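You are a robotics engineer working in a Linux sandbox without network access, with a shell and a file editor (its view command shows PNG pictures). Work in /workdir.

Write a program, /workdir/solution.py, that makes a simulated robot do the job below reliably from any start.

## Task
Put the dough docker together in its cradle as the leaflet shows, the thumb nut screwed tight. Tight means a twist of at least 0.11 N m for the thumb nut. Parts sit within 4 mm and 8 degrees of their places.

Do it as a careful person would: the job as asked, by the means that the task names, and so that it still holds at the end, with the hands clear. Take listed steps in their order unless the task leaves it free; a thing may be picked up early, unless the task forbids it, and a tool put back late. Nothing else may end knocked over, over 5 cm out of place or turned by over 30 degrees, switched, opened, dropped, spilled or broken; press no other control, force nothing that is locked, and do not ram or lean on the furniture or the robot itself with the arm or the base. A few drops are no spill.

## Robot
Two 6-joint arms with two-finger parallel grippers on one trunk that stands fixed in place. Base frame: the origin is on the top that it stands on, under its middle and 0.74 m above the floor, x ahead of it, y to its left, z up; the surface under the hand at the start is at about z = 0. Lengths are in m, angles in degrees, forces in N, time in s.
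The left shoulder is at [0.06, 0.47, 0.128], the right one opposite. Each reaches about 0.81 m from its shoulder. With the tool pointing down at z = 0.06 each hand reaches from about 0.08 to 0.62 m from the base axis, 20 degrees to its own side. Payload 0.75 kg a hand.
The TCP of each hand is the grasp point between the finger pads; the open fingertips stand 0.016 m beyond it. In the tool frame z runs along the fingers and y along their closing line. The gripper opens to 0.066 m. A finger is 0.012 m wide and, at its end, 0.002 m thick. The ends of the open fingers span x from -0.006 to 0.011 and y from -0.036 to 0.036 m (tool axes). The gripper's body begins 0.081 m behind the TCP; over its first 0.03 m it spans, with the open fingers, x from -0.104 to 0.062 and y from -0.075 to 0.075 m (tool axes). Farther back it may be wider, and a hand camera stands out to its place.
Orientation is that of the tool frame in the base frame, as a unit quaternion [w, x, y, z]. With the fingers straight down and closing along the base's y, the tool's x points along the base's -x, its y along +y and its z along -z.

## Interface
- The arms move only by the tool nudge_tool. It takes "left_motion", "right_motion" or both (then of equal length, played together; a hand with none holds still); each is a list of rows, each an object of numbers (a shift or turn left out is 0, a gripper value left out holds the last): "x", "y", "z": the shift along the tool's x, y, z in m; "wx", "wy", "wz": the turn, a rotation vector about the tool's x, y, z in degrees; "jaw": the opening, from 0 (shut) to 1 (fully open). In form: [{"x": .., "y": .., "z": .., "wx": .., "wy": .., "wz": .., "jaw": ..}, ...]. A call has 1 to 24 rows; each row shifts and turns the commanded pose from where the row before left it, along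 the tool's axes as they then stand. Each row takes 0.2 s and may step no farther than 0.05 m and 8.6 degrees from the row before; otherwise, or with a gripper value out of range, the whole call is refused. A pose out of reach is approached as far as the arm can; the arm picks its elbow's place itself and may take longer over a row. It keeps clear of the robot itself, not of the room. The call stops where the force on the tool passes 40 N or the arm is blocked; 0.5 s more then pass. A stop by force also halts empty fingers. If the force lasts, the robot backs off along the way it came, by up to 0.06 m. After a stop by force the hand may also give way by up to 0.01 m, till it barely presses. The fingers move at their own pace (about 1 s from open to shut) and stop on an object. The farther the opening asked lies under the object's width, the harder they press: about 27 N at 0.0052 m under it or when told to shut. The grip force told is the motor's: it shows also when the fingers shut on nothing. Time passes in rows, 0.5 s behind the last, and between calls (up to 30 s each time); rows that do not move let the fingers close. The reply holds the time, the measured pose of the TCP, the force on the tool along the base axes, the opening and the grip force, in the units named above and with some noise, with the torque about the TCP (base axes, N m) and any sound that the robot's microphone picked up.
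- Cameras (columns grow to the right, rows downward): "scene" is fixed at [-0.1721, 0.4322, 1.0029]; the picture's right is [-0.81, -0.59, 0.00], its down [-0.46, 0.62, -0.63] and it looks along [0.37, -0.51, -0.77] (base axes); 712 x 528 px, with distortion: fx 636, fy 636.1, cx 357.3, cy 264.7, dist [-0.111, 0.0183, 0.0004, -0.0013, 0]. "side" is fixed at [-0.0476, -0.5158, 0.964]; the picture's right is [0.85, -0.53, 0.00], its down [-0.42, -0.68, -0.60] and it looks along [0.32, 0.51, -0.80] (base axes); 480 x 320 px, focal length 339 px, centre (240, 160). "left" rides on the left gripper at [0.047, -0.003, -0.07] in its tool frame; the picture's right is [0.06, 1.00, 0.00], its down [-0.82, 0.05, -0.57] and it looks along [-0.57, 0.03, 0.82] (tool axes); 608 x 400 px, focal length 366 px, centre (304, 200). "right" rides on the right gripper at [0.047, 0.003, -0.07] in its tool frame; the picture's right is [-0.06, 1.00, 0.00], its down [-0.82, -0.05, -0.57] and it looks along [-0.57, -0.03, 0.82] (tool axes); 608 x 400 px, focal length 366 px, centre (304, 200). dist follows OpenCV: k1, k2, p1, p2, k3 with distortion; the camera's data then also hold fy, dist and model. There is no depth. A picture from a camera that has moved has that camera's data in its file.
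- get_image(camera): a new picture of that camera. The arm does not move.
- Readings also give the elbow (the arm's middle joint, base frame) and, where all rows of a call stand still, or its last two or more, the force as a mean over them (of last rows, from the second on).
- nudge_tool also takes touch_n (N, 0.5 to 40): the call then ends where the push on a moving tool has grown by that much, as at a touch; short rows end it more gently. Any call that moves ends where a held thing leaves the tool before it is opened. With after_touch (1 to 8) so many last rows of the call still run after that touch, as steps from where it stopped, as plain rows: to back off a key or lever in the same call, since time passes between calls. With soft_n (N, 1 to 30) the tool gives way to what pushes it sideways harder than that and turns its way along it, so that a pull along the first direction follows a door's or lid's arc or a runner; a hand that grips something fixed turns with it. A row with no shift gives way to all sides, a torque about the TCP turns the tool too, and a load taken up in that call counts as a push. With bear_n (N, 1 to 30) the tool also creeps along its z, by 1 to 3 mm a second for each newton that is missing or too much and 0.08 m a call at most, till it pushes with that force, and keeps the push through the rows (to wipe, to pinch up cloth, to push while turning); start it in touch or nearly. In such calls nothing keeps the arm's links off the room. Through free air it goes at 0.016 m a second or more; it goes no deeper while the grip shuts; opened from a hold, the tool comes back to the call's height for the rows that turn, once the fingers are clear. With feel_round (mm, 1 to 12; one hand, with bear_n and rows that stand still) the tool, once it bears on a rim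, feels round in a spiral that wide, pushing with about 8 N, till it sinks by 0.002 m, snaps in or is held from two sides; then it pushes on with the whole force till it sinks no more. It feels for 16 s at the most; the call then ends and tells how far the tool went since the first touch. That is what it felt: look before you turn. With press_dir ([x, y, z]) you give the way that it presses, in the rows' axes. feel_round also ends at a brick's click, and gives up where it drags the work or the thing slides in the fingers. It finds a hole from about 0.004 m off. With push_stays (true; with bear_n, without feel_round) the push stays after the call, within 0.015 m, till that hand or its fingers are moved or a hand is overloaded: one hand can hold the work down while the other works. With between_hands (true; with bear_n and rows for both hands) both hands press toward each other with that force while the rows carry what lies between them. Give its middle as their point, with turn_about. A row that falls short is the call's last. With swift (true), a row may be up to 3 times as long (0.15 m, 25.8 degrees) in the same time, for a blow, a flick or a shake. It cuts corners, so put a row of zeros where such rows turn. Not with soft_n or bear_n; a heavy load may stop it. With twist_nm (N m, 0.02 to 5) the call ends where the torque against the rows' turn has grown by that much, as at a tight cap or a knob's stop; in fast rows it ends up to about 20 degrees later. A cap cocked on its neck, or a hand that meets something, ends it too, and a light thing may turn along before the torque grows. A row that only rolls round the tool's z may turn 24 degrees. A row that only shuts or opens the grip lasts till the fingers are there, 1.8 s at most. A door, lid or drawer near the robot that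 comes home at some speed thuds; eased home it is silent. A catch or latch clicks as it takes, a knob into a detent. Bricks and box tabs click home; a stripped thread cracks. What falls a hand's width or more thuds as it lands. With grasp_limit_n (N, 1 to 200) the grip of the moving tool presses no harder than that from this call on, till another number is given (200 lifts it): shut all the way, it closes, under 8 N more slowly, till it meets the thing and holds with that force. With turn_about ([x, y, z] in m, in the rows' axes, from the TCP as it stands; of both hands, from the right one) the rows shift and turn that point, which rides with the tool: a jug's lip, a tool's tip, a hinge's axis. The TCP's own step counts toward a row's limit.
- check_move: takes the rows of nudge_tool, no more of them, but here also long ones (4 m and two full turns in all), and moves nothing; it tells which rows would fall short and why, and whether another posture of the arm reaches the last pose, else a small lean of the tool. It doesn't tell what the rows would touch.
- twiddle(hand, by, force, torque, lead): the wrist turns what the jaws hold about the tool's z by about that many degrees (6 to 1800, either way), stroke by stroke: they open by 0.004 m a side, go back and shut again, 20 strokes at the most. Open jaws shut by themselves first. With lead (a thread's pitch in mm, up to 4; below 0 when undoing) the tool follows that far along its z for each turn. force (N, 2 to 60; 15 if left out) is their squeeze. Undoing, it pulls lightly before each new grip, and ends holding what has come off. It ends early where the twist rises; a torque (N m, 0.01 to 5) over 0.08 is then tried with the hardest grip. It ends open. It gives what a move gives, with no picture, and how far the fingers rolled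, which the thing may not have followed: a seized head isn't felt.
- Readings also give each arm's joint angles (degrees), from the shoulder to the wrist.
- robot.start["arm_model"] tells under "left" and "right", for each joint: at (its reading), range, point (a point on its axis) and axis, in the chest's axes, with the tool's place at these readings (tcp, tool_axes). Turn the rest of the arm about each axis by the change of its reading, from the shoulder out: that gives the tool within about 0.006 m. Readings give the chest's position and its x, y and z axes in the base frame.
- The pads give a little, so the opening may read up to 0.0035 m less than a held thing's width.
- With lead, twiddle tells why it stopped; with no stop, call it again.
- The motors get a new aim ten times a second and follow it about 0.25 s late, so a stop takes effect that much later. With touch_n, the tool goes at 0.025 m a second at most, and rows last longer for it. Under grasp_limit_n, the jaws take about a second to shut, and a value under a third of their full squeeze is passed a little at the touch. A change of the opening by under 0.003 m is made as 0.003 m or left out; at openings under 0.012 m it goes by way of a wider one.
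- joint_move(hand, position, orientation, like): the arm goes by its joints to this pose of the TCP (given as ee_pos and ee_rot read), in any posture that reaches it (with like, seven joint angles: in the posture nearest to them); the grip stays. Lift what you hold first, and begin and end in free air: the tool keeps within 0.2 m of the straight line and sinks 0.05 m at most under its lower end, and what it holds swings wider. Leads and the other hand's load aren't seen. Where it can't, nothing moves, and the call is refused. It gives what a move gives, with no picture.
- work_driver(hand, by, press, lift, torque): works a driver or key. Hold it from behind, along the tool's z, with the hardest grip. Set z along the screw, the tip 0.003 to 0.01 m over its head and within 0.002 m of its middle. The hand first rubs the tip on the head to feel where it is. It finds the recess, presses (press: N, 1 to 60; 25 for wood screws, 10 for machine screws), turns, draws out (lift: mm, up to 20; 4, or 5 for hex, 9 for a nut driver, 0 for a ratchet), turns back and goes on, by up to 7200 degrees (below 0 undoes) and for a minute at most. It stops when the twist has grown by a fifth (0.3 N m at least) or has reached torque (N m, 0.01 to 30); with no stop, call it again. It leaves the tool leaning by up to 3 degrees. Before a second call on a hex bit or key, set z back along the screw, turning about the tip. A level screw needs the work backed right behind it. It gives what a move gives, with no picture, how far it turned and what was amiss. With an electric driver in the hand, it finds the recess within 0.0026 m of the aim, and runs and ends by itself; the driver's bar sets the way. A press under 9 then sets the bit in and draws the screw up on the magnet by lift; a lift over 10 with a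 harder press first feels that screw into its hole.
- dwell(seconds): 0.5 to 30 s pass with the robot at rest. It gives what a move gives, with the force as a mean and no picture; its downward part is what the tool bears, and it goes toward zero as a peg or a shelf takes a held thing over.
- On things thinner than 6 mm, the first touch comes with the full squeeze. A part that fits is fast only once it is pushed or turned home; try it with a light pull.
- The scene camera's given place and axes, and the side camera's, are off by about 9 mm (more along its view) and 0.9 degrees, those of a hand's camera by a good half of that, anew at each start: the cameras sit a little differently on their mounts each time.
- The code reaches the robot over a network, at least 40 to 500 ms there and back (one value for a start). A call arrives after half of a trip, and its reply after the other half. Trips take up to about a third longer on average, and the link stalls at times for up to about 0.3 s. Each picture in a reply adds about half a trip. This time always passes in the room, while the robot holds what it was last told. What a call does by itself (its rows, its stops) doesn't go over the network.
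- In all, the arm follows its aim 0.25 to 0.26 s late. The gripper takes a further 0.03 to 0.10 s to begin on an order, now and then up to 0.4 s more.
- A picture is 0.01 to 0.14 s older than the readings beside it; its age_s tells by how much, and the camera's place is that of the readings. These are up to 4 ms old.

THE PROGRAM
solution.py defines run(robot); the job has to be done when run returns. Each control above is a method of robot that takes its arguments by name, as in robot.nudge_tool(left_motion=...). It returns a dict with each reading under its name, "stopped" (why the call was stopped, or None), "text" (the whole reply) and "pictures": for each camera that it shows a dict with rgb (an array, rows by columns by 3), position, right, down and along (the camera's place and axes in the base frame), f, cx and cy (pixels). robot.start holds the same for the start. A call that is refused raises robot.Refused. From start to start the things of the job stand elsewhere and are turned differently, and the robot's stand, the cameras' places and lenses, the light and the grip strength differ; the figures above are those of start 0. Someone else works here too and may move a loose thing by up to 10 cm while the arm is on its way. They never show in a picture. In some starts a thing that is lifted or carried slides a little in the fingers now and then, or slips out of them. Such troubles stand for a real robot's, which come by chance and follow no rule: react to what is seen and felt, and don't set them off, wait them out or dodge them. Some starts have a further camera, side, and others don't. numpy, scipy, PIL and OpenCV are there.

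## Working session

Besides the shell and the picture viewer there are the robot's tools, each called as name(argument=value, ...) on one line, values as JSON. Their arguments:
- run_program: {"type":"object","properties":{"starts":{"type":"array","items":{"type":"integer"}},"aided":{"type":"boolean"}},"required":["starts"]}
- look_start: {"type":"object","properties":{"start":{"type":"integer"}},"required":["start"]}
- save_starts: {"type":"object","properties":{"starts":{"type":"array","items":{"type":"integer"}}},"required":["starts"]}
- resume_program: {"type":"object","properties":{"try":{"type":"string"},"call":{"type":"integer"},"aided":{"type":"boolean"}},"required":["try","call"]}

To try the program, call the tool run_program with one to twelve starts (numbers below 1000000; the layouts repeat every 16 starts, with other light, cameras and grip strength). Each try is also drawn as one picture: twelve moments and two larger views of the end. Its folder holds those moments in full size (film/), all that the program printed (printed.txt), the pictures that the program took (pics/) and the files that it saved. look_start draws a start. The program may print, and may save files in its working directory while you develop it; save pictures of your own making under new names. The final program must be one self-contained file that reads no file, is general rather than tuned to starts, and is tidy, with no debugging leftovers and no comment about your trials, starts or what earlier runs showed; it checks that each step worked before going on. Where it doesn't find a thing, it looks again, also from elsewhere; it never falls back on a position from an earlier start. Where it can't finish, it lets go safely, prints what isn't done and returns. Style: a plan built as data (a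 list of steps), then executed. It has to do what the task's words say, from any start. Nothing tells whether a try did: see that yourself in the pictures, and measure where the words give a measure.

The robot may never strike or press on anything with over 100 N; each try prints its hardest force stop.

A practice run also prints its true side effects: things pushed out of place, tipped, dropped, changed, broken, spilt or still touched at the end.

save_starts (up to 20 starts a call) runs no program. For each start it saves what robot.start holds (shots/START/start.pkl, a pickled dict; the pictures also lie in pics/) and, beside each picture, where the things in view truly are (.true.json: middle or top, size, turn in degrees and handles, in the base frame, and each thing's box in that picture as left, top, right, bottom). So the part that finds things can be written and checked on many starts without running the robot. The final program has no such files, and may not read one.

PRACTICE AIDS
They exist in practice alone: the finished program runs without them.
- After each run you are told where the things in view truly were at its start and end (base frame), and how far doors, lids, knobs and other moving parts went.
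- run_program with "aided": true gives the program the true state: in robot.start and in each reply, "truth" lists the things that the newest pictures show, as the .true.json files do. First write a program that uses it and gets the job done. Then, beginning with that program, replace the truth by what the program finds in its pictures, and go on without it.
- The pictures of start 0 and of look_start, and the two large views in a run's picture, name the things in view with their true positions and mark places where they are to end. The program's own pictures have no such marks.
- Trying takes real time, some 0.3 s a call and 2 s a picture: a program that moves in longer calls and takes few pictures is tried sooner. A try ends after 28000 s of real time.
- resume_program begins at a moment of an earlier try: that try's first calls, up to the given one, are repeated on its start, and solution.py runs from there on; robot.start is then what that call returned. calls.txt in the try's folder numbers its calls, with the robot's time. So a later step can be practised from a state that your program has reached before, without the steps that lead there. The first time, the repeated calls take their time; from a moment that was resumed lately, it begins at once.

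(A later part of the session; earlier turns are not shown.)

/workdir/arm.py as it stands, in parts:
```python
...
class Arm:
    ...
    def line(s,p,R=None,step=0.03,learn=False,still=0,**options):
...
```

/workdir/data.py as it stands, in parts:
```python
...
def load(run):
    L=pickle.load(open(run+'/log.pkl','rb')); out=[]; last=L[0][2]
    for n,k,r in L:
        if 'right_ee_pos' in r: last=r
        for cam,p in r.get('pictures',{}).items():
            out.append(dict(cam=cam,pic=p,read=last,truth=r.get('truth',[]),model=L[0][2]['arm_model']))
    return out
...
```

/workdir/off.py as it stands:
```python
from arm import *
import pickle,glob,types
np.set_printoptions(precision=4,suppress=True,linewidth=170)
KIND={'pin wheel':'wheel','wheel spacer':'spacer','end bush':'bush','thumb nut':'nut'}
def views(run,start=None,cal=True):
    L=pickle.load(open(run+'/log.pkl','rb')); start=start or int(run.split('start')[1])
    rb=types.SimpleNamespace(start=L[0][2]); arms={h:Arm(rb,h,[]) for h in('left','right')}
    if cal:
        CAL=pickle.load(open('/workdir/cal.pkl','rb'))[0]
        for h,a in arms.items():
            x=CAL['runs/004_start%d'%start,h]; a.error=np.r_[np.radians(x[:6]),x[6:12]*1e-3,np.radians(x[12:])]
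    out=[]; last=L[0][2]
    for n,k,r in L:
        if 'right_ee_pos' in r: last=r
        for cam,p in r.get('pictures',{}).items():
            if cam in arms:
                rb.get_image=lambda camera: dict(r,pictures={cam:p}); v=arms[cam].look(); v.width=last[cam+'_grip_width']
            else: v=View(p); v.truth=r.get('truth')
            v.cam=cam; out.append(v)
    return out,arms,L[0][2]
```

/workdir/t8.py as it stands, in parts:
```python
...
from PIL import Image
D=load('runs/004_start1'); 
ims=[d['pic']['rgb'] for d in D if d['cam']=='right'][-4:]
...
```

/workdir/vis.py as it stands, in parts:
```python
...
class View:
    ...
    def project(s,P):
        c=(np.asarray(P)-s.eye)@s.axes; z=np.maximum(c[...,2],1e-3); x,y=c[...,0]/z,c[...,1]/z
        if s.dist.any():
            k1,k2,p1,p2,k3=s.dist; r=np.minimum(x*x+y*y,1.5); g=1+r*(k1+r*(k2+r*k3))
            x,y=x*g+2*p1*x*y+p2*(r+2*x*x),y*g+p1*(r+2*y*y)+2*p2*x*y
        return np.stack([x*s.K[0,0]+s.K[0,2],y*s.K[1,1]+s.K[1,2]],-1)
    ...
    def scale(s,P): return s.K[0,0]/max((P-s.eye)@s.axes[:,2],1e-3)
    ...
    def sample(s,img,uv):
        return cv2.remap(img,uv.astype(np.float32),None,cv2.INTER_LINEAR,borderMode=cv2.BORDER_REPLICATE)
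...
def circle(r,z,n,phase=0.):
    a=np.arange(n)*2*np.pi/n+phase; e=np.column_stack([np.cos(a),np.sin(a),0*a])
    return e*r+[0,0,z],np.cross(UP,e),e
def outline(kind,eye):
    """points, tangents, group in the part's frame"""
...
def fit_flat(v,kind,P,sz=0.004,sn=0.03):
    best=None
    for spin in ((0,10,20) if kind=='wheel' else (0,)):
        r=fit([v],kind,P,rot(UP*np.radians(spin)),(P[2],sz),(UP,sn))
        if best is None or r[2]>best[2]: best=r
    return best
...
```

```bash
cd /workdir && cat runs/009_start1/log.txt | cut -c1-200 | sed 's/  */ /g; s/\[\]$//'
```

```text
5 nut fit [ 0.4313 -0.1036 0.0183] 0.3108195004297391 1.0
7 nut fit [ 0.4578 -0.0835 0.02 ] 0.22203876749720347 1.0
16 settle (7, array([-0.4, 0.9, 15.9]))
17 down p [ 0.4578 -0.0823 0.0595] tilt [1.3 1.8] w 0.0659 0.1 F [-15.4 -18.1 27.9] 
25 settle (7, array([ 1. , 1.7, 28.8]))
26 shut p [ 0.4342 -0.0603 0.0564] tilt [1. 1.8] w 0.0 22.3 F [-20.4 -11.6 25.6] 
26 expected in hand [ 0.0024 -0.0334 0.0361]
27 lifted p [ 0.4587 -0.088 0.0531] tilt [ 0. -1.] w 0.0 22.8 F [-2.6 -3.6 -0.2] 
28 seen in hand [ 0.0024 -0.0332 0.0355] [-0.0045 0.0162 -0.9999] 0.11099739549280362
37 hover (5, array([ 0.3, -0.1, -1.2]))
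37 hover p [ 0.3016 -0.0694 0.1978] tilt [ 0.2 -0.3] w 0.0 22.9 F [ 0.5 0.8 -1.9] 
38 -0.001 roll -155.6 [-0.1 0.4 -2.1] F [2.4 3.4 1.2] T [-0.01, -0.02, -0.01] 0.0 22.8 
39 -0.004 roll -156.0 [-0. 0.1 -5.3] F [1. 0.7 0.7] T [0.03, -0.04, -0.02] 0.0 22.2 
40 -0.007 roll -155.8 [-0.4 0.6 -6.3] F [-0.9 -0.3 0.4] T [-0.01, -0.03, 0.06] 0.0 22.5 
41 [([0.477, -0.061, 0.023], 121.0, 0), ([0.404, -0.016, 0.095], -90.0, 2)]
42 turn roll -55.7 [-0.1 0.1 -6.7] F [0.9 1. 1.5] T [-0.03, -0.01, 0.02] 0.0 23.2 
43 turn roll 43.5 [-0.3 0.3 -7.8] F [0. 0.8 0.6] T [-0.01, 0.0, 0.04] 0.0 22.3 
44 turn roll 143.8 [-0.4 -0.7 -8.9] F [-0.9 -0.2 -0.6] T [0.01, -0.01, 0.05] 0.0 22.8 
45 [([0.477, -0.061, 0.023], 121.0, 0), ([0.404, -0.016, 0.095], -90.0, 2)]
46 open roll 144.2 [-0.7 -1.1 -8.9] F [-1.3 -1.7 -0.5] T [0.01, -0.01, 0.07] 0.0359 0.0 
47 back roll -155.0 [-0.8 -0.9 -8.9] F [-0.9 -0.9 -0.1] T [-0.02, -0.02, -0.06] 0.0359 0.0 
48 down roll -155.6 [ 0.2 -0.4 -5.1] F [-1.1 -1. -0.1] T [0.02, 0.03, -0.03] 0.0359 0.1 
49 [([0.477, -0.061, 0.023], 121.0, 0), ([0.404, -0.016, 0.095], -90.0, 2)]
50 shut roll -156.0 [ 0.7 0.4 -3.2] F [0.2 0.5 0.5] T [-0.02, 0.01, 0.0] 0.0 4.8 
51 turn roll -56.8 [ 1. 0.2 -2.8] F [-0.4 0.8 -0.4] T [0.01, 0.01, 0.02] 0.0 4.9 
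52 turn roll 43.3 [ 0.9 0.6 -1.4] F [0.2 0.9 0.3] T [-0.05, 0.03, 0.01] 0.0 5.4 
53 turn roll 142.9 [ 2. 1.3 -1.3] F [-0.3 0.3 -0.3] T [0.07, 0.01, 0.03] 0.0 5.1 
54 [([0.477, -0.061, 0.023], 121.0, 0), ([0.404, -0.016, 0.095], -90.0, 2)]
55 open roll 143.1 [ 1.3 1.5 -1.2] F [0.1 0.3 0.7] T [0.04, -0.01, 0.02] 0.0359 0.0 
56 back roll -155.5 [ 1.6 -0.3 -1.2] F [-0.5 -1. -1.3] T [0.01, 0.03, -0.02] 0.0359 0.1 
57 down roll -155.7 [ 0.7 0.4 -4.8] F [-0.1 1.1 0.8] T [-0.02, 0.01, -0.04] 0.0359 0.2 
58 [([0.477, -0.061, 0.023], 121.0, 0), ([0.404, -0.016, 0.095], -90.0, 2)]
59 shut roll -155.8 [-0. -0.6 -6.2] F [-0.8 -1.2 -0.5] T [0.01, -0.01, -0.02] 0.0004 0.1 
60 turn roll -56.7 [-1.5 -0.9 -6.4] F [-0.9 -0.3 0.2] T [-0.03, -0.01, -0.01] 0.0004 0.1 
61 turn roll 43.2 [-1.4 -0.4 -7. ] F [-0.4 -1.3 -0.6] T [-0.01, -0.02, 0.03] 0.0004 0.0 
62 turn roll 143.0 [-0.5 0.6 -7.2] F [0.3 1. 0.3] T [-0.03, 0.03, -0.02] 0.0004 0.0 
63 [([0.477, -0.061, 0.023], 121.0, 0), ([0.404, -0.016, 0.095], -90.0, 2)]
64 open roll 143.5 [-0.4 0.8 -7.7] F [-0.3 1.1 -0.3] T [0.01, -0.04, 0.04] 0.0363 0.0 
65 back roll -155.7 [-1.4 -0.8 -7.5] F [-0.1 -0.2 0.4] T [0.02, -0.03, -0.01] 0.0363 0.0 
66 down roll -156.1 [ 0.3 0.9 -5. ] F [-1.7 -2.8 -0.9] T [0.04, -0.01, -0.03] 0.0363 0.1 
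67 [([0.477, -0.061, 0.023], 121.0, 0), ([0.404, -0.016, 0.095], -90.0, 2)]
68 shut roll -156.0 [ 1.8 2.1 -4. ] F [ 0. 0.8 -0.2] T [-0.01, -0.03, -0.01] 0.0 18.2 
69 turn roll -57.2 [ 1.8 1.4 -3.8] F [0.4 0.4 0.4] T [-0.01, 0.02, 0.05] 0.0 18.0 
70 turn roll 43.0 [ 1.9 1.1 -3.6] F [-1.2 -1.4 -1.2] T [-0.02, 0.0, 0.0] 0.0 17.9 
71 turn roll 143.2 [ 1.8 1.7 -3.5] F [ 1. 0.5 -1.1] T [0.0, -0.02, 0.02] 0.0 18.8 
72 [([0.477, -0.061, 0.023], 121.0, 0), ([0.404, -0.016, 0.095], -90.0, 2)]
73 open roll 143.7 [ 1.9 1.7 -3.4] F [ 0.5 0.4 -0.5] T [-0.02, 0.01, 0.01] 0.0359 0.0 
74 back roll -155.5 [ 2.3 1.9 -2.9] F [0.3 1.2 0. ] T [0.02, -0.03, 0.0] 0.0359 0.1 
75 down roll -156.0 [ 0.6 -0.3 -7.3] F [0.9 1.5 0.4] T [0.02, -0.03, 0.01] 0.0359 0.0 
76 [([0.477, -0.061, 0.023], 121.0, 0), ([0.404, -0.016, 0.095], -90.0, 2)]
77 shut roll -156.2 [ 0.4 -1.4 -8. ] F [1.3 1.3 0.9] T [-0.03, 0.01, 0.0] 0.0 5.1 
78 turn roll -57.0 [ 0.1 -0.7 -8.1] F [0.8 2.1 1.1] T [-0.02, 0.01, 0.04] 0.0 5.0 
79 turn roll 43.3 [-0.2 -1. -8.5] F [ 0.1 -0.4 -0.6] T [0.06, -0.02, 0.03] 0.0 4.6 
80 turn roll 143.2 [-0.8 -1.2 -8.4] F [-0.8 -0.1 0. ] T [0.02, 0.03, 0.03] 0.0 5.3 
81 [([0.477, -0.061, 0.023], 121.0, 0), ([0.404, -0.016, 0.095], -90.0, 2)]
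82 open roll 143.4 [-1.3 -0.9 -8.2] F [-1. -0.4 -0.7] T [0.0, -0.05, -0.01] 0.0359 0.1 
83 back roll -155.5 [-0.1 -0.6 -8. ] F [1.3 0.8 0.8] T [-0.04, 0.03, -0.01] 0.0359 0.0 
84 down roll -156.0 [ 0.1 -0.5 -7.3] F [-1.1 -2.2 -1.1] T [0.0, 0.0, -0.06] 0.0359 0.1 
85 [([0.477, -0.061, 0.023], 121.0, 0), ([0.404, -0.016, 0.095], -90.0, 2)]
86 shut roll -156.3 [ 0.9 0.1 -6. ] F [-1.8 -1.4 -1.6] T [0.02, -0.01, -0.01] 0.0004 0.1 
87 turn roll -57.0 [ 1. 0.1 -5.6] F [-0.7 -1.4 -0.2] T [0.02, -0.03, 0.02] 0.0004 0.0 
88 turn roll 43.0 [ 1.4 0.8 -5.6] F [-0.3 -0.7 0.4] T [0.01, 0.0, 0.02] 0.0004 0.0 
89 turn roll 143.4 [ 0.9 1.2 -5.6] F [-0.4 0.1 -1.3] T [-0.01, -0.03, 0.04] 0.0004 0.0 
90 [([0.477, -0.061, 0.023], 121.0, 0), ([0.404, -0.016, 0.095], -90.0, 2)]
91 open roll 143.5 [ 0.6 0.8 -5.5] F [-0.7 -1.6 -0.6] T [0.02, -0.05, 0.01] 0.0363 0.2 
92 back roll -155.7 [ 1.2 1.1 -5.6] F [-0.9 0.4 1.1] T [-0.03, -0.06, -0.02] 0.0363 0.1 
93 down roll -156.1 [ 0.4 0.3 -9.7] F [0.8 2.4 2.1] T [0.01, 0.03, -0.02] 0.0363 0.1 
94 [([0.477, -0.061, 0.023], 121.0, 0), ([0.404, -0.016, 0.095], -90.0, 2)]
95 shut roll -156.2 [ -0.1 -0.3 -11.6] F [-0.1 1.2 0. ] T [0.02, 0.04, 0.03] 0.0 22.6 
96 turn roll -57.0 [ -0.3 0. -11.5] F [ 1.4 1.6 -0.2] T [0.01, -0.03, 0.03] 0.0 23.0 
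97 turn roll 43.0 [ -1.1 -1.3 -11.2] F [-0.1 -0.8 -0.1] T [0.03, 0.0, 0.04] 0.0 22.2 
98 turn roll 143.1 [ -0.6 -1.3 -11. ] F [ 0.1 0.2 -0.4] T [-0.01, 0.01, 0.03] 0.0 22.4 
99 [([0.477, -0.061, 0.023], 121.0, 0), ([0.404, -0.016, 0.095], -90.0, 2)]
100 open roll 143.5 [ -0.5 -0.9 -11.4] F [2. 1.2 0.5] T [-0.05, 0.0, 0.06] 0.0359 0.0 
101 back roll -155.3 [ -0.4 -0.8 -11.1] F [ 0.4 -0.4 0.1] T [0.0, 0.02, -0.03] 0.0359 0.1 
102 down roll -155.8 [ 0.7 -1.1 -9.9] F [-0.7 -0.7 -1.5] T [0.02, 0.09, -0.05] 0.0359 0.1 
103 [([0.477, -0.061, 0.023], 121.0, 0), ([0.404, -0.016, 0.095], -90.0, 2)]
104 shut roll -156.2 [ 1.3 0.7 -8.2] F [ 0.2 0.7 -0.4] T [-0.02, -0.04, 0.04] 0.0 5.1 
105 turn roll -56.9 [ 1.3 0.5 -8. ] F [-0.4 -1.1 -0.3] T [0.03, -0.01, 0.03] 0.0 5.6 
106 turn roll 43.0 [ 0.6 0.1 -7.6] F [-0.2 -0.8 -1.5] T [-0.01, 0.0, 0.02] 0.0 4.9 
107 turn roll 143.3 [ 1. 0.6 -7.5] F [-0.5 -0.6 -1.1] T [0.02, -0.01, 0.04] 0.0 5.0 
108 [([0.477, -0.061, 0.023], 121.0, 0), ([0.404, -0.016, 0.095], -90.0, 2)]
109 open roll 143.5 [ 1.3 0.3 -7.2] F [-0.2 -2.3 -1.2] T [0.03, 0.02, -0.01] 0.0359 0.0 
110 back roll -155.6 [ 1.8 0.4 -6.7] F [ 0.6 0.8 -0.5] T [-0.02, -0.02, -0.02] 0.0359 0.1 
111 down roll -155.9 [ 0.9 -0.4 -8.8] F [0.3 0.8 1. ] T [-0.04, 0.0, -0.03] 0.0359 0.0 
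112 [([0.477, -0.061, 0.023], 121.0, 0), ([0.404, -0.016, 0.095], -90.0, 2)]
113 shut roll -155.9 [ 0.4 -0.5 -12. ] F [0.8 1.3 0.6] T [-0.03, 0.0, -0.01] 0.0 23.2 
114 turn roll -57.2 [ -0.9 -0.8 -12. ] F [-0.8 -1.4 -0.6] T [0.03, -0.01, 0.05] 0.0 22.8 
115 turn roll 43.3 [ -1. -1.1 -12. ] F [-1.2 -2.3 0. ] T [0.02, 0.01, 0.01] 0.0 22.4 
116 turn roll 142.9 [ -1. -0.4 -12.2] F [ 0.5 -0.8 -0.2] T [0.02, -0.02, 0.03] 0.0 22.9 
117 [([0.477, -0.061, 0.023], 121.0, 0), ([0.404, -0.016, 0.095], -90.0, 2)]
118 open roll 143.5 [ -1.1 -0.4 -12.3] F [-0.1 0.1 -0.5] T [-0.03, -0.03, 0.05] 0.0359 0.1 
119 back roll -155.6 [ -1.4 -1.2 -13.5] F [-0.7 -2. -0.6] T [0.04, 0.01, -0.02] 0.0359 0.2 
120 down roll -156.3 [ 0.1 0.3 -11.9] F [-0.7 -1.9 -0.7] T [0.03, 0.04, -0.02] 0.0359 0.0 
121 [([0.477, -0.061, 0.023], 121.0, 0), ([0.404, -0.016, 0.095], -90.0, 2)]
122 shut roll -156.1 [ 0.8 1.2 -10.3] F [ 0.5 -0.1 -0.3] T [0.03, -0.04, -0.02] 0.0004 0.1 
124 shut 6 roll -156.3 [ 1.3 1. -9.5] F [ 0.1 1. -0.6] T [0.01, 0.01, 0.01] 0.0 2.9 
125 slow roll -153.9 [ 0.8 0.6 -9.1] F [ 0.1 -1.4 -0.7] T [0.04, -0.02, 0.02] 0.0 2.8 
126 slow roll -150.8 [ 1.2 0.5 -8.8] F [-0.2 -1.3 -0.2] T [0.01, 0.04, 0.02] 0.0 3.1 
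127 slow roll -147.9 [ 1.5 0.1 -8.7] F [ 0.5 0. -0.1] T [0.04, 0.0, 0.07] 0.0 3.3 
128 slow roll -144.7 [ 1.5 1.1 -8.6] F [ 0.2 0.2 -0.6] T [-0.04, 0.02, 0.03] 0.0 2.8 
129 slow roll -141.5 [ 1.2 1.2 -8.5] F [ 0.9 0.7 -0.3] T [0.02, 0.02, 0.03] 0.0 3.0 
130 slow roll -138.8 [ 2.5 2. -8.4] F [1. 1.3 0.5] T [-0.05, 0.05, 0.02] 0.0 3.0 
131 [([0.477, -0.061, 0.023], 121.0, 0), ([0.404, -0.016, 0.095], -90.0, 2)]
133 shut 9 roll -138.3 [ 1.3 1.7 -7.8] F [-0.4 0.1 0.2] T [0.0, -0.07, -0.01] 0.0 0.1 
134 slow roll -135.7 [ 1.4 1.4 -7.7] F [-0.1 -0.6 0. ] T [0.02, -0.05, 0.0] 0.0 0.1 
135 slow roll -132.8 [ 1.1 0.5 -7.7] F [-0.5 -0.7 -0.7] T [-0.01, -0.03, 0.05] 0.0 0.1 
136 slow roll -129.5 [ 2.1 0.8 -7.4] F [ 1.4 0.8 -1.1] T [-0.02, 0.08, 0.01] 0.0 0.0 
137 slow roll -126.7 [ 2. 1.4 -7.2] F [ 1.1 0. -0.1] T [-0.04, 0.03, 0.02] 0.0 0.0 
138 slow roll -123.5 [ 2.1 0.4 -7.5] F [-0.1 -0.1 -1. ] T [0.05, -0.03, 0.05] 0.0 0.0 
139 slow roll -120.6 [ 1.3 1.1 -7.4] F [ 0.3 0.1 -0.5] T [0.05, -0.07, 0.03] 0.0 0.1 
140 [([0.477, -0.061, 0.023], 121.0, 0), ([0.404, -0.016, 0.095], -90.0, 2)]
142 shut 12 roll -120.3 [ 1.7 0.7 -7.3] F [0.6 0.1 0. ] T [0.0, 0.03, -0.01] 0.0004 0.1 
143 slow roll -117.5 [ 1.2 0.3 -7.3] F [ 0. -1.2 -0.1] T [0.03, -0.01, 0.03] 0.0004 0.1 
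144 slow roll -114.9 [ 1.7 1.4 -7.2] F [0.6 0.4 0.2] T [0.0, 0.01, 0.04] 0.0004 0.1 
145 slow roll -111.8 [ 2.1 1.1 -7. ] F [-0.8 -0.7 -0.2] T [-0.04, -0.03, 0.04] 0.0004 0.0 
146 slow roll -108.3 [ 2. 0.8 -6.9] F [-1.2 -0.5 -1. ] T [0.0, -0.05, -0.01] 0.0004 0.0 
147 slow roll -106.0 [ 2. 1.3 -7. ] F [0.1 0.3 0.3] T [0.0, -0.02, 0.01] 0.0004 0.0 
148 slow roll -103.0 [ 1.6 0.4 -7.5] F [-1.2 -1.6 -0.4] T [0.01, -0.01, 0.03] 0.0004 0.0 
149 [([0.477, -0.061, 0.023], 121.0, 0), ([0.404, -0.016, 0.095], -90.0, 2)]
151 shut 16 roll -102.6 [ 2.1 0.9 -7.3] F [-1.4 0. 0.5] T [0.02, 0.02, 0.0] 0.0 8.3 
152 slow roll -99.6 [ 2.4 0.2 -7.2] F [-0.4 -0.1 0.2] T [0.01, -0.01, 0.07] 0.0 8.4 
153 slow roll -96.6 [ 1.9 0.7 -7.1] F [-0.2 -1. -1. ] T [0.02, -0.03, 0.02] 0.0 8.4 
154 slow roll -93.4 [ 1.4 0.2 -6.7] F [-0.4 -1.5 -0.4] T [0.04, 0.0, 0.02] 0.0 8.1 
155 slow roll -90.7 [ 1.5 0.9 -6.8] F [ 0. -0.5 -0.3] T [-0.04, 0.0, 0.02] 0.0 8.0 
156 slow roll -87.5 [ 1.6 -0.3 -6.6] F [-0.7 -2.1 -0.9] T [0.01, 0.01, 0.02] 0.0 8.2 
157 slow roll -84.9 [ 1.4 0.5 -6.8] F [ 0. -0.4 -0.6] T [-0.01, 0.0, 0.03] 0.0 9.0 
158 [([0.477, -0.061, 0.023], 121.0, 0), ([0.404, -0.016, 0.095], -90.0, 2)]
160 shut 20 roll -84.4 [ 2.2 1.1 -6.5] F [ 0.5 -0.4 0.2] T [0.02, -0.01, 0.01] 0.0 0.0 
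161 slow roll -82.1 [ 1.9 1.4 -6.5] F [ 1. -0.6 0.2] T [-0.05, 0.03, 0.02] 0.0 0.1 
162 slow roll -78.6 [ 2.3 1. -6.4] F [-0.1 -0.2 0.3] T [-0.05, 0.04, 0.04] 0.0 0.0 
163 slow roll -75.4 [ 1.7 0.4 -6.5] F [-1. -0.4 -0.8] T [0.02, -0.01, 0.02] 0.0 0.1 
164 slow roll -72.6 [ 2.2 2. -6.7] F [2.1 2.5 1. ] T [-0.02, -0.02, 0.01] 0.0 0.2 
165 slow roll -69.5 [ 2.2 0.2 -6.3] F [ 0.5 -0.2 -0.8] T [-0.02, 0.01, 0.04] 0.0 0.1 
166 slow roll -67.0 [ 1.7 1.6 -6.4] F [0. 0.4 0. ] T [0.0, -0.04, 0.03] 0.0 0.1 
167 [([0.477, -0.061, 0.023], 121.0, 0), ([0.404, -0.016, 0.095], -90.0, 2)]
169 shut 27 roll -66.7 [ 2. 1.2 -6.2] F [ 0.3 0.7 -0.3] T [-0.01, -0.03, 0.05] 0.0 22.4 
170 slow roll -63.4 [ 2.6 0.7 -6.1] F [ 0.3 0.9 -0.4] T [-0.04, 0.05, 0.02] 0.0 22.3 
171 slow roll -60.3 [ 2.6 1.3 -6.1] F [0.2 1. 0.1] T [0.03, -0.02, 0.03] 0.0 22.0 
172 slow roll -57.7 [ 1.5 0.2 -6.2] F [-1.6 -1.1 -0.3] T [0.03, -0.02, 0.05] 0.0 21.9 
173 slow roll -54.8 [ 1.6 0.5 -6.2] F [-0.7 -1. 0.1] T [0.01, 0.02, 0.02] 0.0 21.8 
174 slow roll -51.3 [ 2.3 0.8 -6.3] F [ 0.7 0.5 -0.3] T [-0.03, 0.03, 0.01] 0.0 21.9 
175 slow roll -49.0 [ 1.6 0.9 -6.3] F [ 0.2 0.3 -0.1] T [0.01, -0.03, 0.01] 0.0 22.2 
176 [([0.477, -0.061, 0.023], 121.0, 0), ([0.404, -0.016, 0.095], -90.0, 2)]
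177 open roll -48.5 [ 2.6 0.4 -6.2] F [ 0.6 0.2 -0.9] T [-0.03, 0.03, 0.01] 0.0359 0.1 
178 [([0.477, -0.061, 0.023], 121.0, 0), ([0.404, -0.016, 0.095], -90.0, 2)]
```

```bash
cd /workdir && cat > t14.py <<'E'
from off import *
for st in range(16):
    S=pickle.load(open(f'shots/{st}/start.pkl','rb'))
    import json
    T=json.load(open(f'shots/{st}/pics/000_scene.true.json')); T=T if isinstance(T,list) else T.get('things',T)
    print(st,[(t['name'],t['centre'],t['size'],t['yaw']) for t in T if t['name'] not in KIND and t['name']!='napkin' and 'frame' not in t['name']])
V,arms,S=views('runs/008_start1')
O=np.array([0.2855,-0.04,0])
def ortho(v,u,w,o,lim,s=4000):
    a=np.arange(lim[0],lim[1],1/s); b=np.arange(lim[3],lim[2],-1/s)
    P=o+a[None,:,None]*u+b[:,None,None]*w; im=v.sample(v.rgb,v.project(P)).copy()
    for x in np.arange(np.ceil(lim[0]*100),lim[1]*100):
        X=int((x/100-lim[0])*s); cv2.line(im,(X,0),(X,12),(0,255,255)); im[::8,min(X,im.shape[1]-1)]=(0,255,255); cv2.putText(im,'%d'%x,(X+2,22),0,.4,(0,255,255))
    for y in np.arange(np.ceil(lim[2]*100),lim[3]*100):
        Y=int((lim[3]-y/100)*s); im[min(Y,len(im)-1),::8]=(0,255,255); cv2.putText(im,'%d'%y,(2,Y-2),0,.4,(0,255,255))
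    return im
L=[v for v in V if v.cam=='left']; X,Y,Z=np.eye(3)
a=ortho(L[1],X,Z,O,(-0.04,0.22,0,0.19))
V,arms,S=views('runs/004_start1'); Rv=[v for v in V if v.cam=='right']
b=ortho(Rv[9],X,Y,O+[0,0,0.032],(-0.04,0.09,-0.04,0.04)); c=ortho(Rv[9],X,Y,O+[0,0,0.107],(0.09,0.22,-0.04,0.04))
b=np.hstack([b,c]); w=min(a.shape[1],b.shape[1])
cv2.imwrite('v/m.png',np.vstack([a[:,:w],b[:,:w]])[...,::-1])
E
python3 t14.py
```

```text
0 []
1 [('docker board', [0.355, -0.04, 0.054], [0.56, 0.29, 0.107], -90.0)]
2 [('docker board', [0.355, -0.09, 0.054], [0.56, 0.29, 0.107], -90.0)]
3 []
4 [('docker board', [0.355, -0.04, 0.054], [0.56, 0.29, 0.107], -90.0)]
5 [('docker board', [0.355, -0.04, 0.054], [0.56, 0.29, 0.107], -90.0)]
6 [('docker board', [0.355, -0.04, 0.054], [0.56, 0.29, 0.107], -90.0)]
7 [('docker board', [0.355, -0.04, 0.054], [0.56, 0.29, 0.107], -90.0)]
8 [('docker board', [0.355, -0.04, 0.054], [0.56, 0.29, 0.107], -90.0)]
9 [('docker board', [0.355, -0.14, 0.054], [0.56, 0.29, 0.107], -90.0)]
10 [('docker board', [0.355, -0.04, 0.054], [0.56, 0.29, 0.107], -90.0)]
11 [('docker board', [0.355, 0.01, 0.054], [0.56, 0.29, 0.107], -90.0)]
12 [('docker board', [0.355, -0.14, 0.054], [0.56, 0.29, 0.107], -90.0)]
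13 [('docker board', [0.355, -0.04, 0.054], [0.56, 0.29, 0.107], -90.0)]
14 [('docker board', [0.355, -0.09, 0.054], [0.56, 0.29, 0.107], -90.0)]
15 [('docker board', [0.355, -0.04, 0.054], [0.56, 0.29, 0.107], -90.0)]
```

View /workdir/v/m.png

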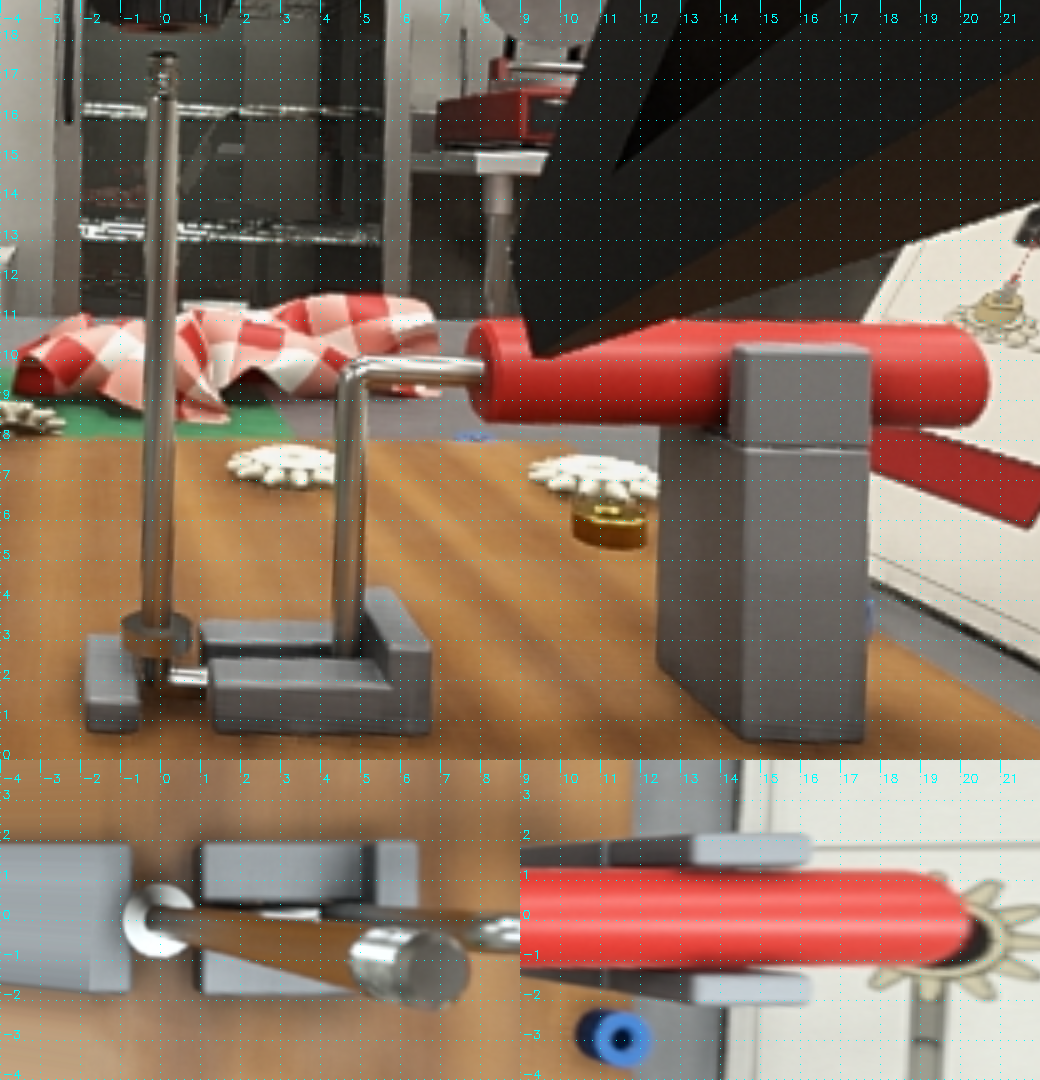

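```bash
cd /workdir && cat > t15.py <<'E'
from off import *
import json
out=[]
for st in range(16):
    S=pickle.load(open(f'shots/{st}/start.pkl','rb')); v=View(S['pictures']['scene'])
    T=sum([json.load(open(f)) for f in glob.glob(f'shots/{st}/pics/*.true.json')],[])
    fr=np.array([t for t in T if t['name']=='docker frame'][0]['centre']); O=np.array([fr[0]-0.0955,fr[1],0])
    im=v.rgb.copy()
    def poly(P,c): cv2.polylines(im,[v.project(O+np.array(P)).astype(np.int32)],True,c,1,cv2.LINE_AA)
    poly([(0.27,-.2,0),(0.27,.2,0),(0.45,.2,.266),(0.45,-.2,.266)],(255,0,255))
    poly([(-.0755,-.28,.014),(-.0755,.28,.014),(.2145,.28,.014),(.2145,-.28,.014)],(0,255,255))
    c=v.project(O+[0.2,0,0.05]); M=np.array([[.9,0,220-.9*c[0]],[0,.9,170-.9*c[1]]]); out.append(cv2.warpAffine(im,M,(440,340)))
cv2.imwrite('v/m.png',np.vstack([np.hstack(out[i:i+4]) for i in range(0,16,4)])[...,::-1])
E
python3 t15.py
```

```text
Traceback (most recent call last):
  File "/workdir/t15.py", line 6, in <module>
    T=sum([json.load(open(f)) for f in glob.glob(f'shots/{st}/pics/*.true.json')],[])
TypeError: can only concatenate list (not "dict") to list
```

View /workdir/v/m.png

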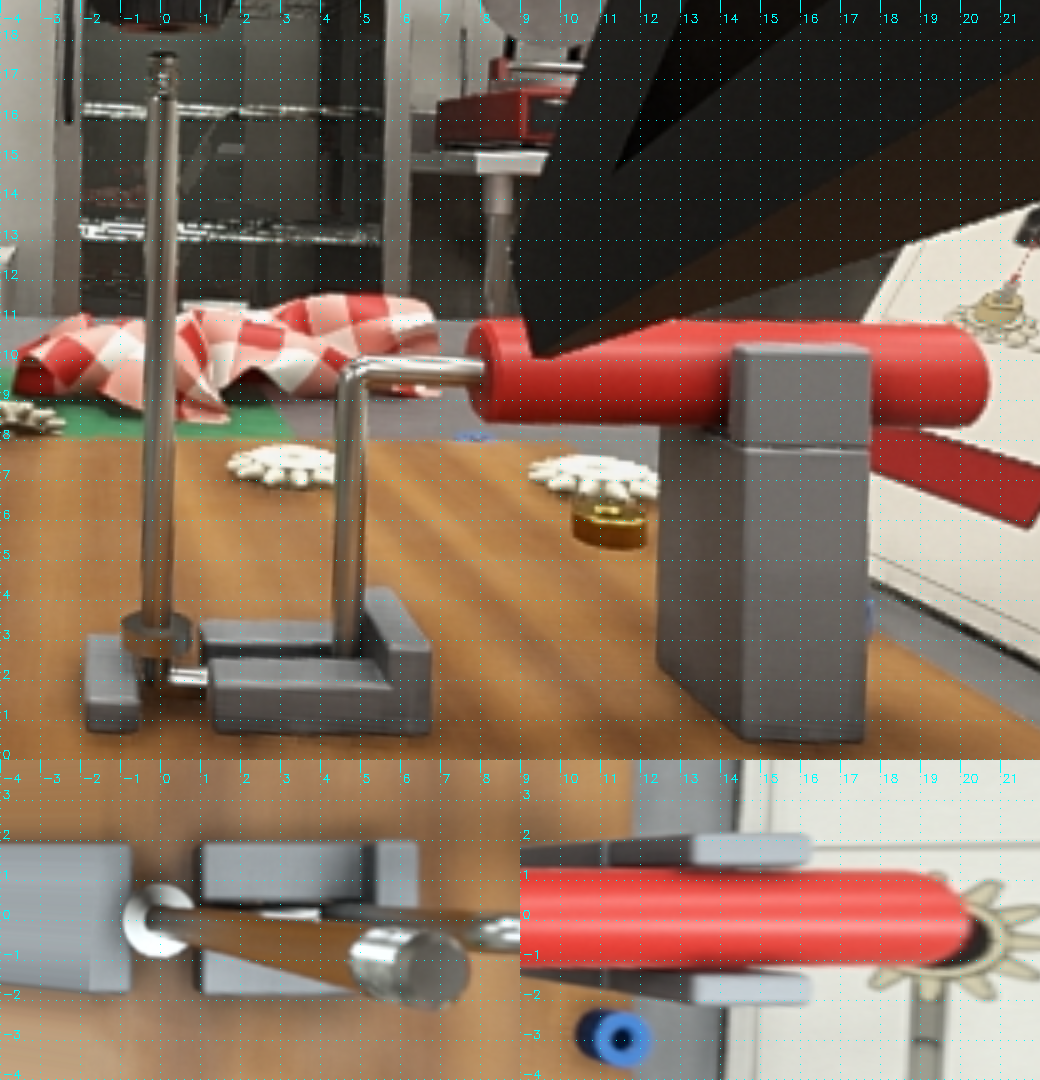

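```bash
cd /workdir && sed -i "s/\[json.load(open(f)) for/[json.load(open(f))['things'] for/" t15.py && python3 t15.py
```

```text
(no output)
```

View /workdir/v/m.png

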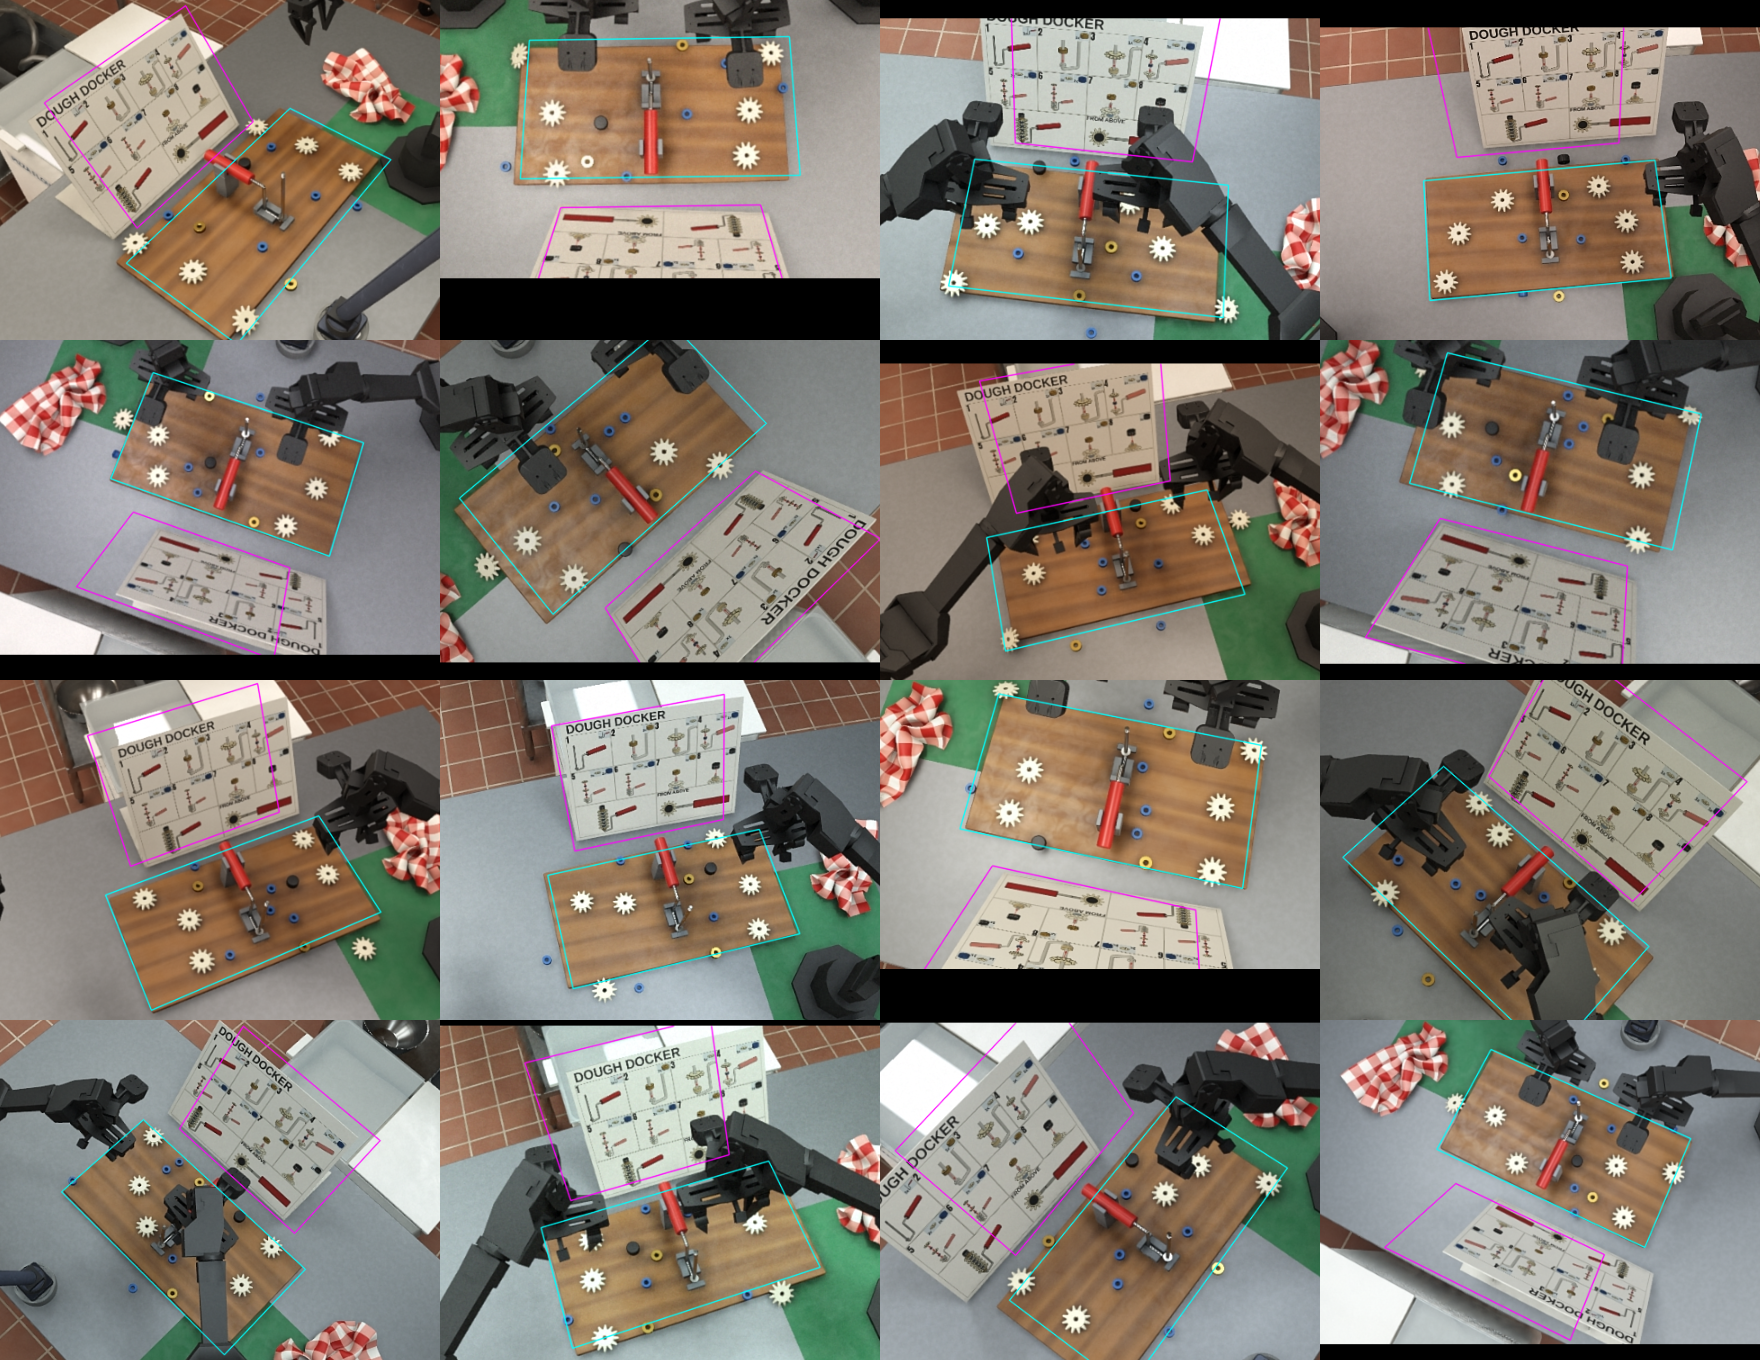

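```bash
cd /workdir && cat > t16.py <<'E'
from off import *
def crop(v,c,R,kind,half=0.024,n=290,dr=True):
    uv=v.project(c); k=n/2/(half*v.scale(c)); M=np.array([[k,0,n/2-k*uv[0]],[0,k,n/2-k*uv[1]]]); im=cv2.warpAffine(v.rgb,M,(n,n),flags=cv2.INTER_CUBIC)
    if kind=='nut': im=(255*(im/255.)**0.55).astype(np.uint8)
    if dr:
        p,t,g=outline(kind,(v.eye-c)@R)
        for q in v.project(c+p@R.T): cv2.circle(im,tuple(np.round(M@[*q,1]).astype(int)),1,(255,0,255),-1)
    return im
if __name__=='__main__':
  rows=[]
  for st,kind,N,half in((3,'nut',6,.024),(1,'nut',3,.024),(13,'nut',3,.024),(4,'wheel',3,.034),(7,'wheel',3,.034)):
    V,arms,S=views('runs/004_start%d'%st); C=[]
    for v in V:
        for t in v.truth or []:
            if KIND.get(t['name'])==kind and v.cam in arms:
                c=np.array(t['centre']); uv=v.project(c)
                if 170<uv[0]<440 and (80 if kind=='wheel' else 30)<uv[1]<370: C.append((np.linalg.norm(c-v.eye),v,c,t))
    C.sort(key=lambda x:x[0])
    for d,v,c,t in C[:N]:
        if t['tilt'] in(0,180): c,R,q,_=fit_flat(v,kind,c,0.001); print(st,kind,round(d,3),c-t['centre'],round(q,2))
        else: R=np.eye(3); print(t,v.eye)
        rows.append(crop(v,c,R,kind,half,dr=t['tilt'] in(0,180)))
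  rows+=[rows[0]*0]*(-len(rows)%6)
  cv2.imwrite('v/m.png',np.vstack([np.hstack(rows[i:i+6]) for i in range(0,len(rows),6)])[...,::-1])
E
python3 t16.py
```

```text
{'name': 'thumb nut', 'centre': [0.465, -0.192, 0.014], 'size': [0.028, 0.028, 0.017], 'yaw': 90.0, 'tilt': 90, 'foot_top_z': [-0.002, 0.03]} [ 0.3424 -0.2812  0.1303]
{'name': 'thumb nut', 'centre': [0.465, -0.192, 0.014], 'size': [0.028, 0.028, 0.017], 'yaw': 90.0, 'tilt': 90, 'foot_top_z': [-0.002, 0.03]} [ 0.3436 -0.2823  0.175 ]
{'name': 'thumb nut', 'centre': [0.465, -0.192, 0.014], 'size': [0.028, 0.028, 0.017], 'yaw': 90.0, 'tilt': 90, 'foot_top_z': [-0.002, 0.03]} [ 0.2732 -0.3676  0.175 ]
{'name': 'thumb nut', 'centre': [0.465, -0.192, 0.014], 'size': [0.028, 0.028, 0.017], 'yaw': 90.0, 'tilt': 90, 'foot_top_z': [-0.002, 0.03]} [ 0.4185 -0.3013  0.2978]
{'name': 'thumb nut', 'centre': [0.465, -0.192, 0.014], 'size': [0.028, 0.028, 0.017], 'yaw': 90.0, 'tilt': 90, 'foot_top_z': [-0.002, 0.03]} [ 0.2526 -0.2497  0.2822]
{'name': 'thumb nut', 'centre': [0.465, -0.192, 0.014], 'size': [0.028, 0.028, 0.017], 'yaw': 90.0, 'tilt': 90, 'foot_top_z': [-0.002, 0.03]} [ 0.2523 -0.2499  0.282 ]
1 nut 0.292 [-0.0003  0.0002  0.0002] 0.94
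1 nut 0.302 [-0.0001  0.0005 -0.0003] 0.84
1 nut 0.308 [-0.0001 -0.0001 -0.    ] 0.95
13 nut 0.201 [-0.0005  0.0012 -0.    ] 0.85
13 nut 0.229 [-0.0005  0.0009  0.0001] 0.9
13 nut 0.306 [-0.0008  0.0003  0.0005] 0.94
4 wheel 0.111 [-0.0005 -0.0004  0.0007] 0.62
4 wheel 0.113 [-0.0003 -0.0003  0.0004] 0.74
4 wheel 0.113 [-0.0003  0.0002  0.0008] 0.79
7 wheel 0.113 [-0.0001 -0.0002  0.0008] 0.78
7 wheel 0.116 [-0.0002  0.0001  0.001 ] 0.72
{'name': 'pin wheel', 'centre': [0.244, -0.343, 0.01], 'size': [0.056, 0.056, 0.01], 'yaw': -101.0, 'tilt': 17, 'foot_top_z': [-0.005, 0.025]} [ 0.2018 -0.3639  0.1192]
```

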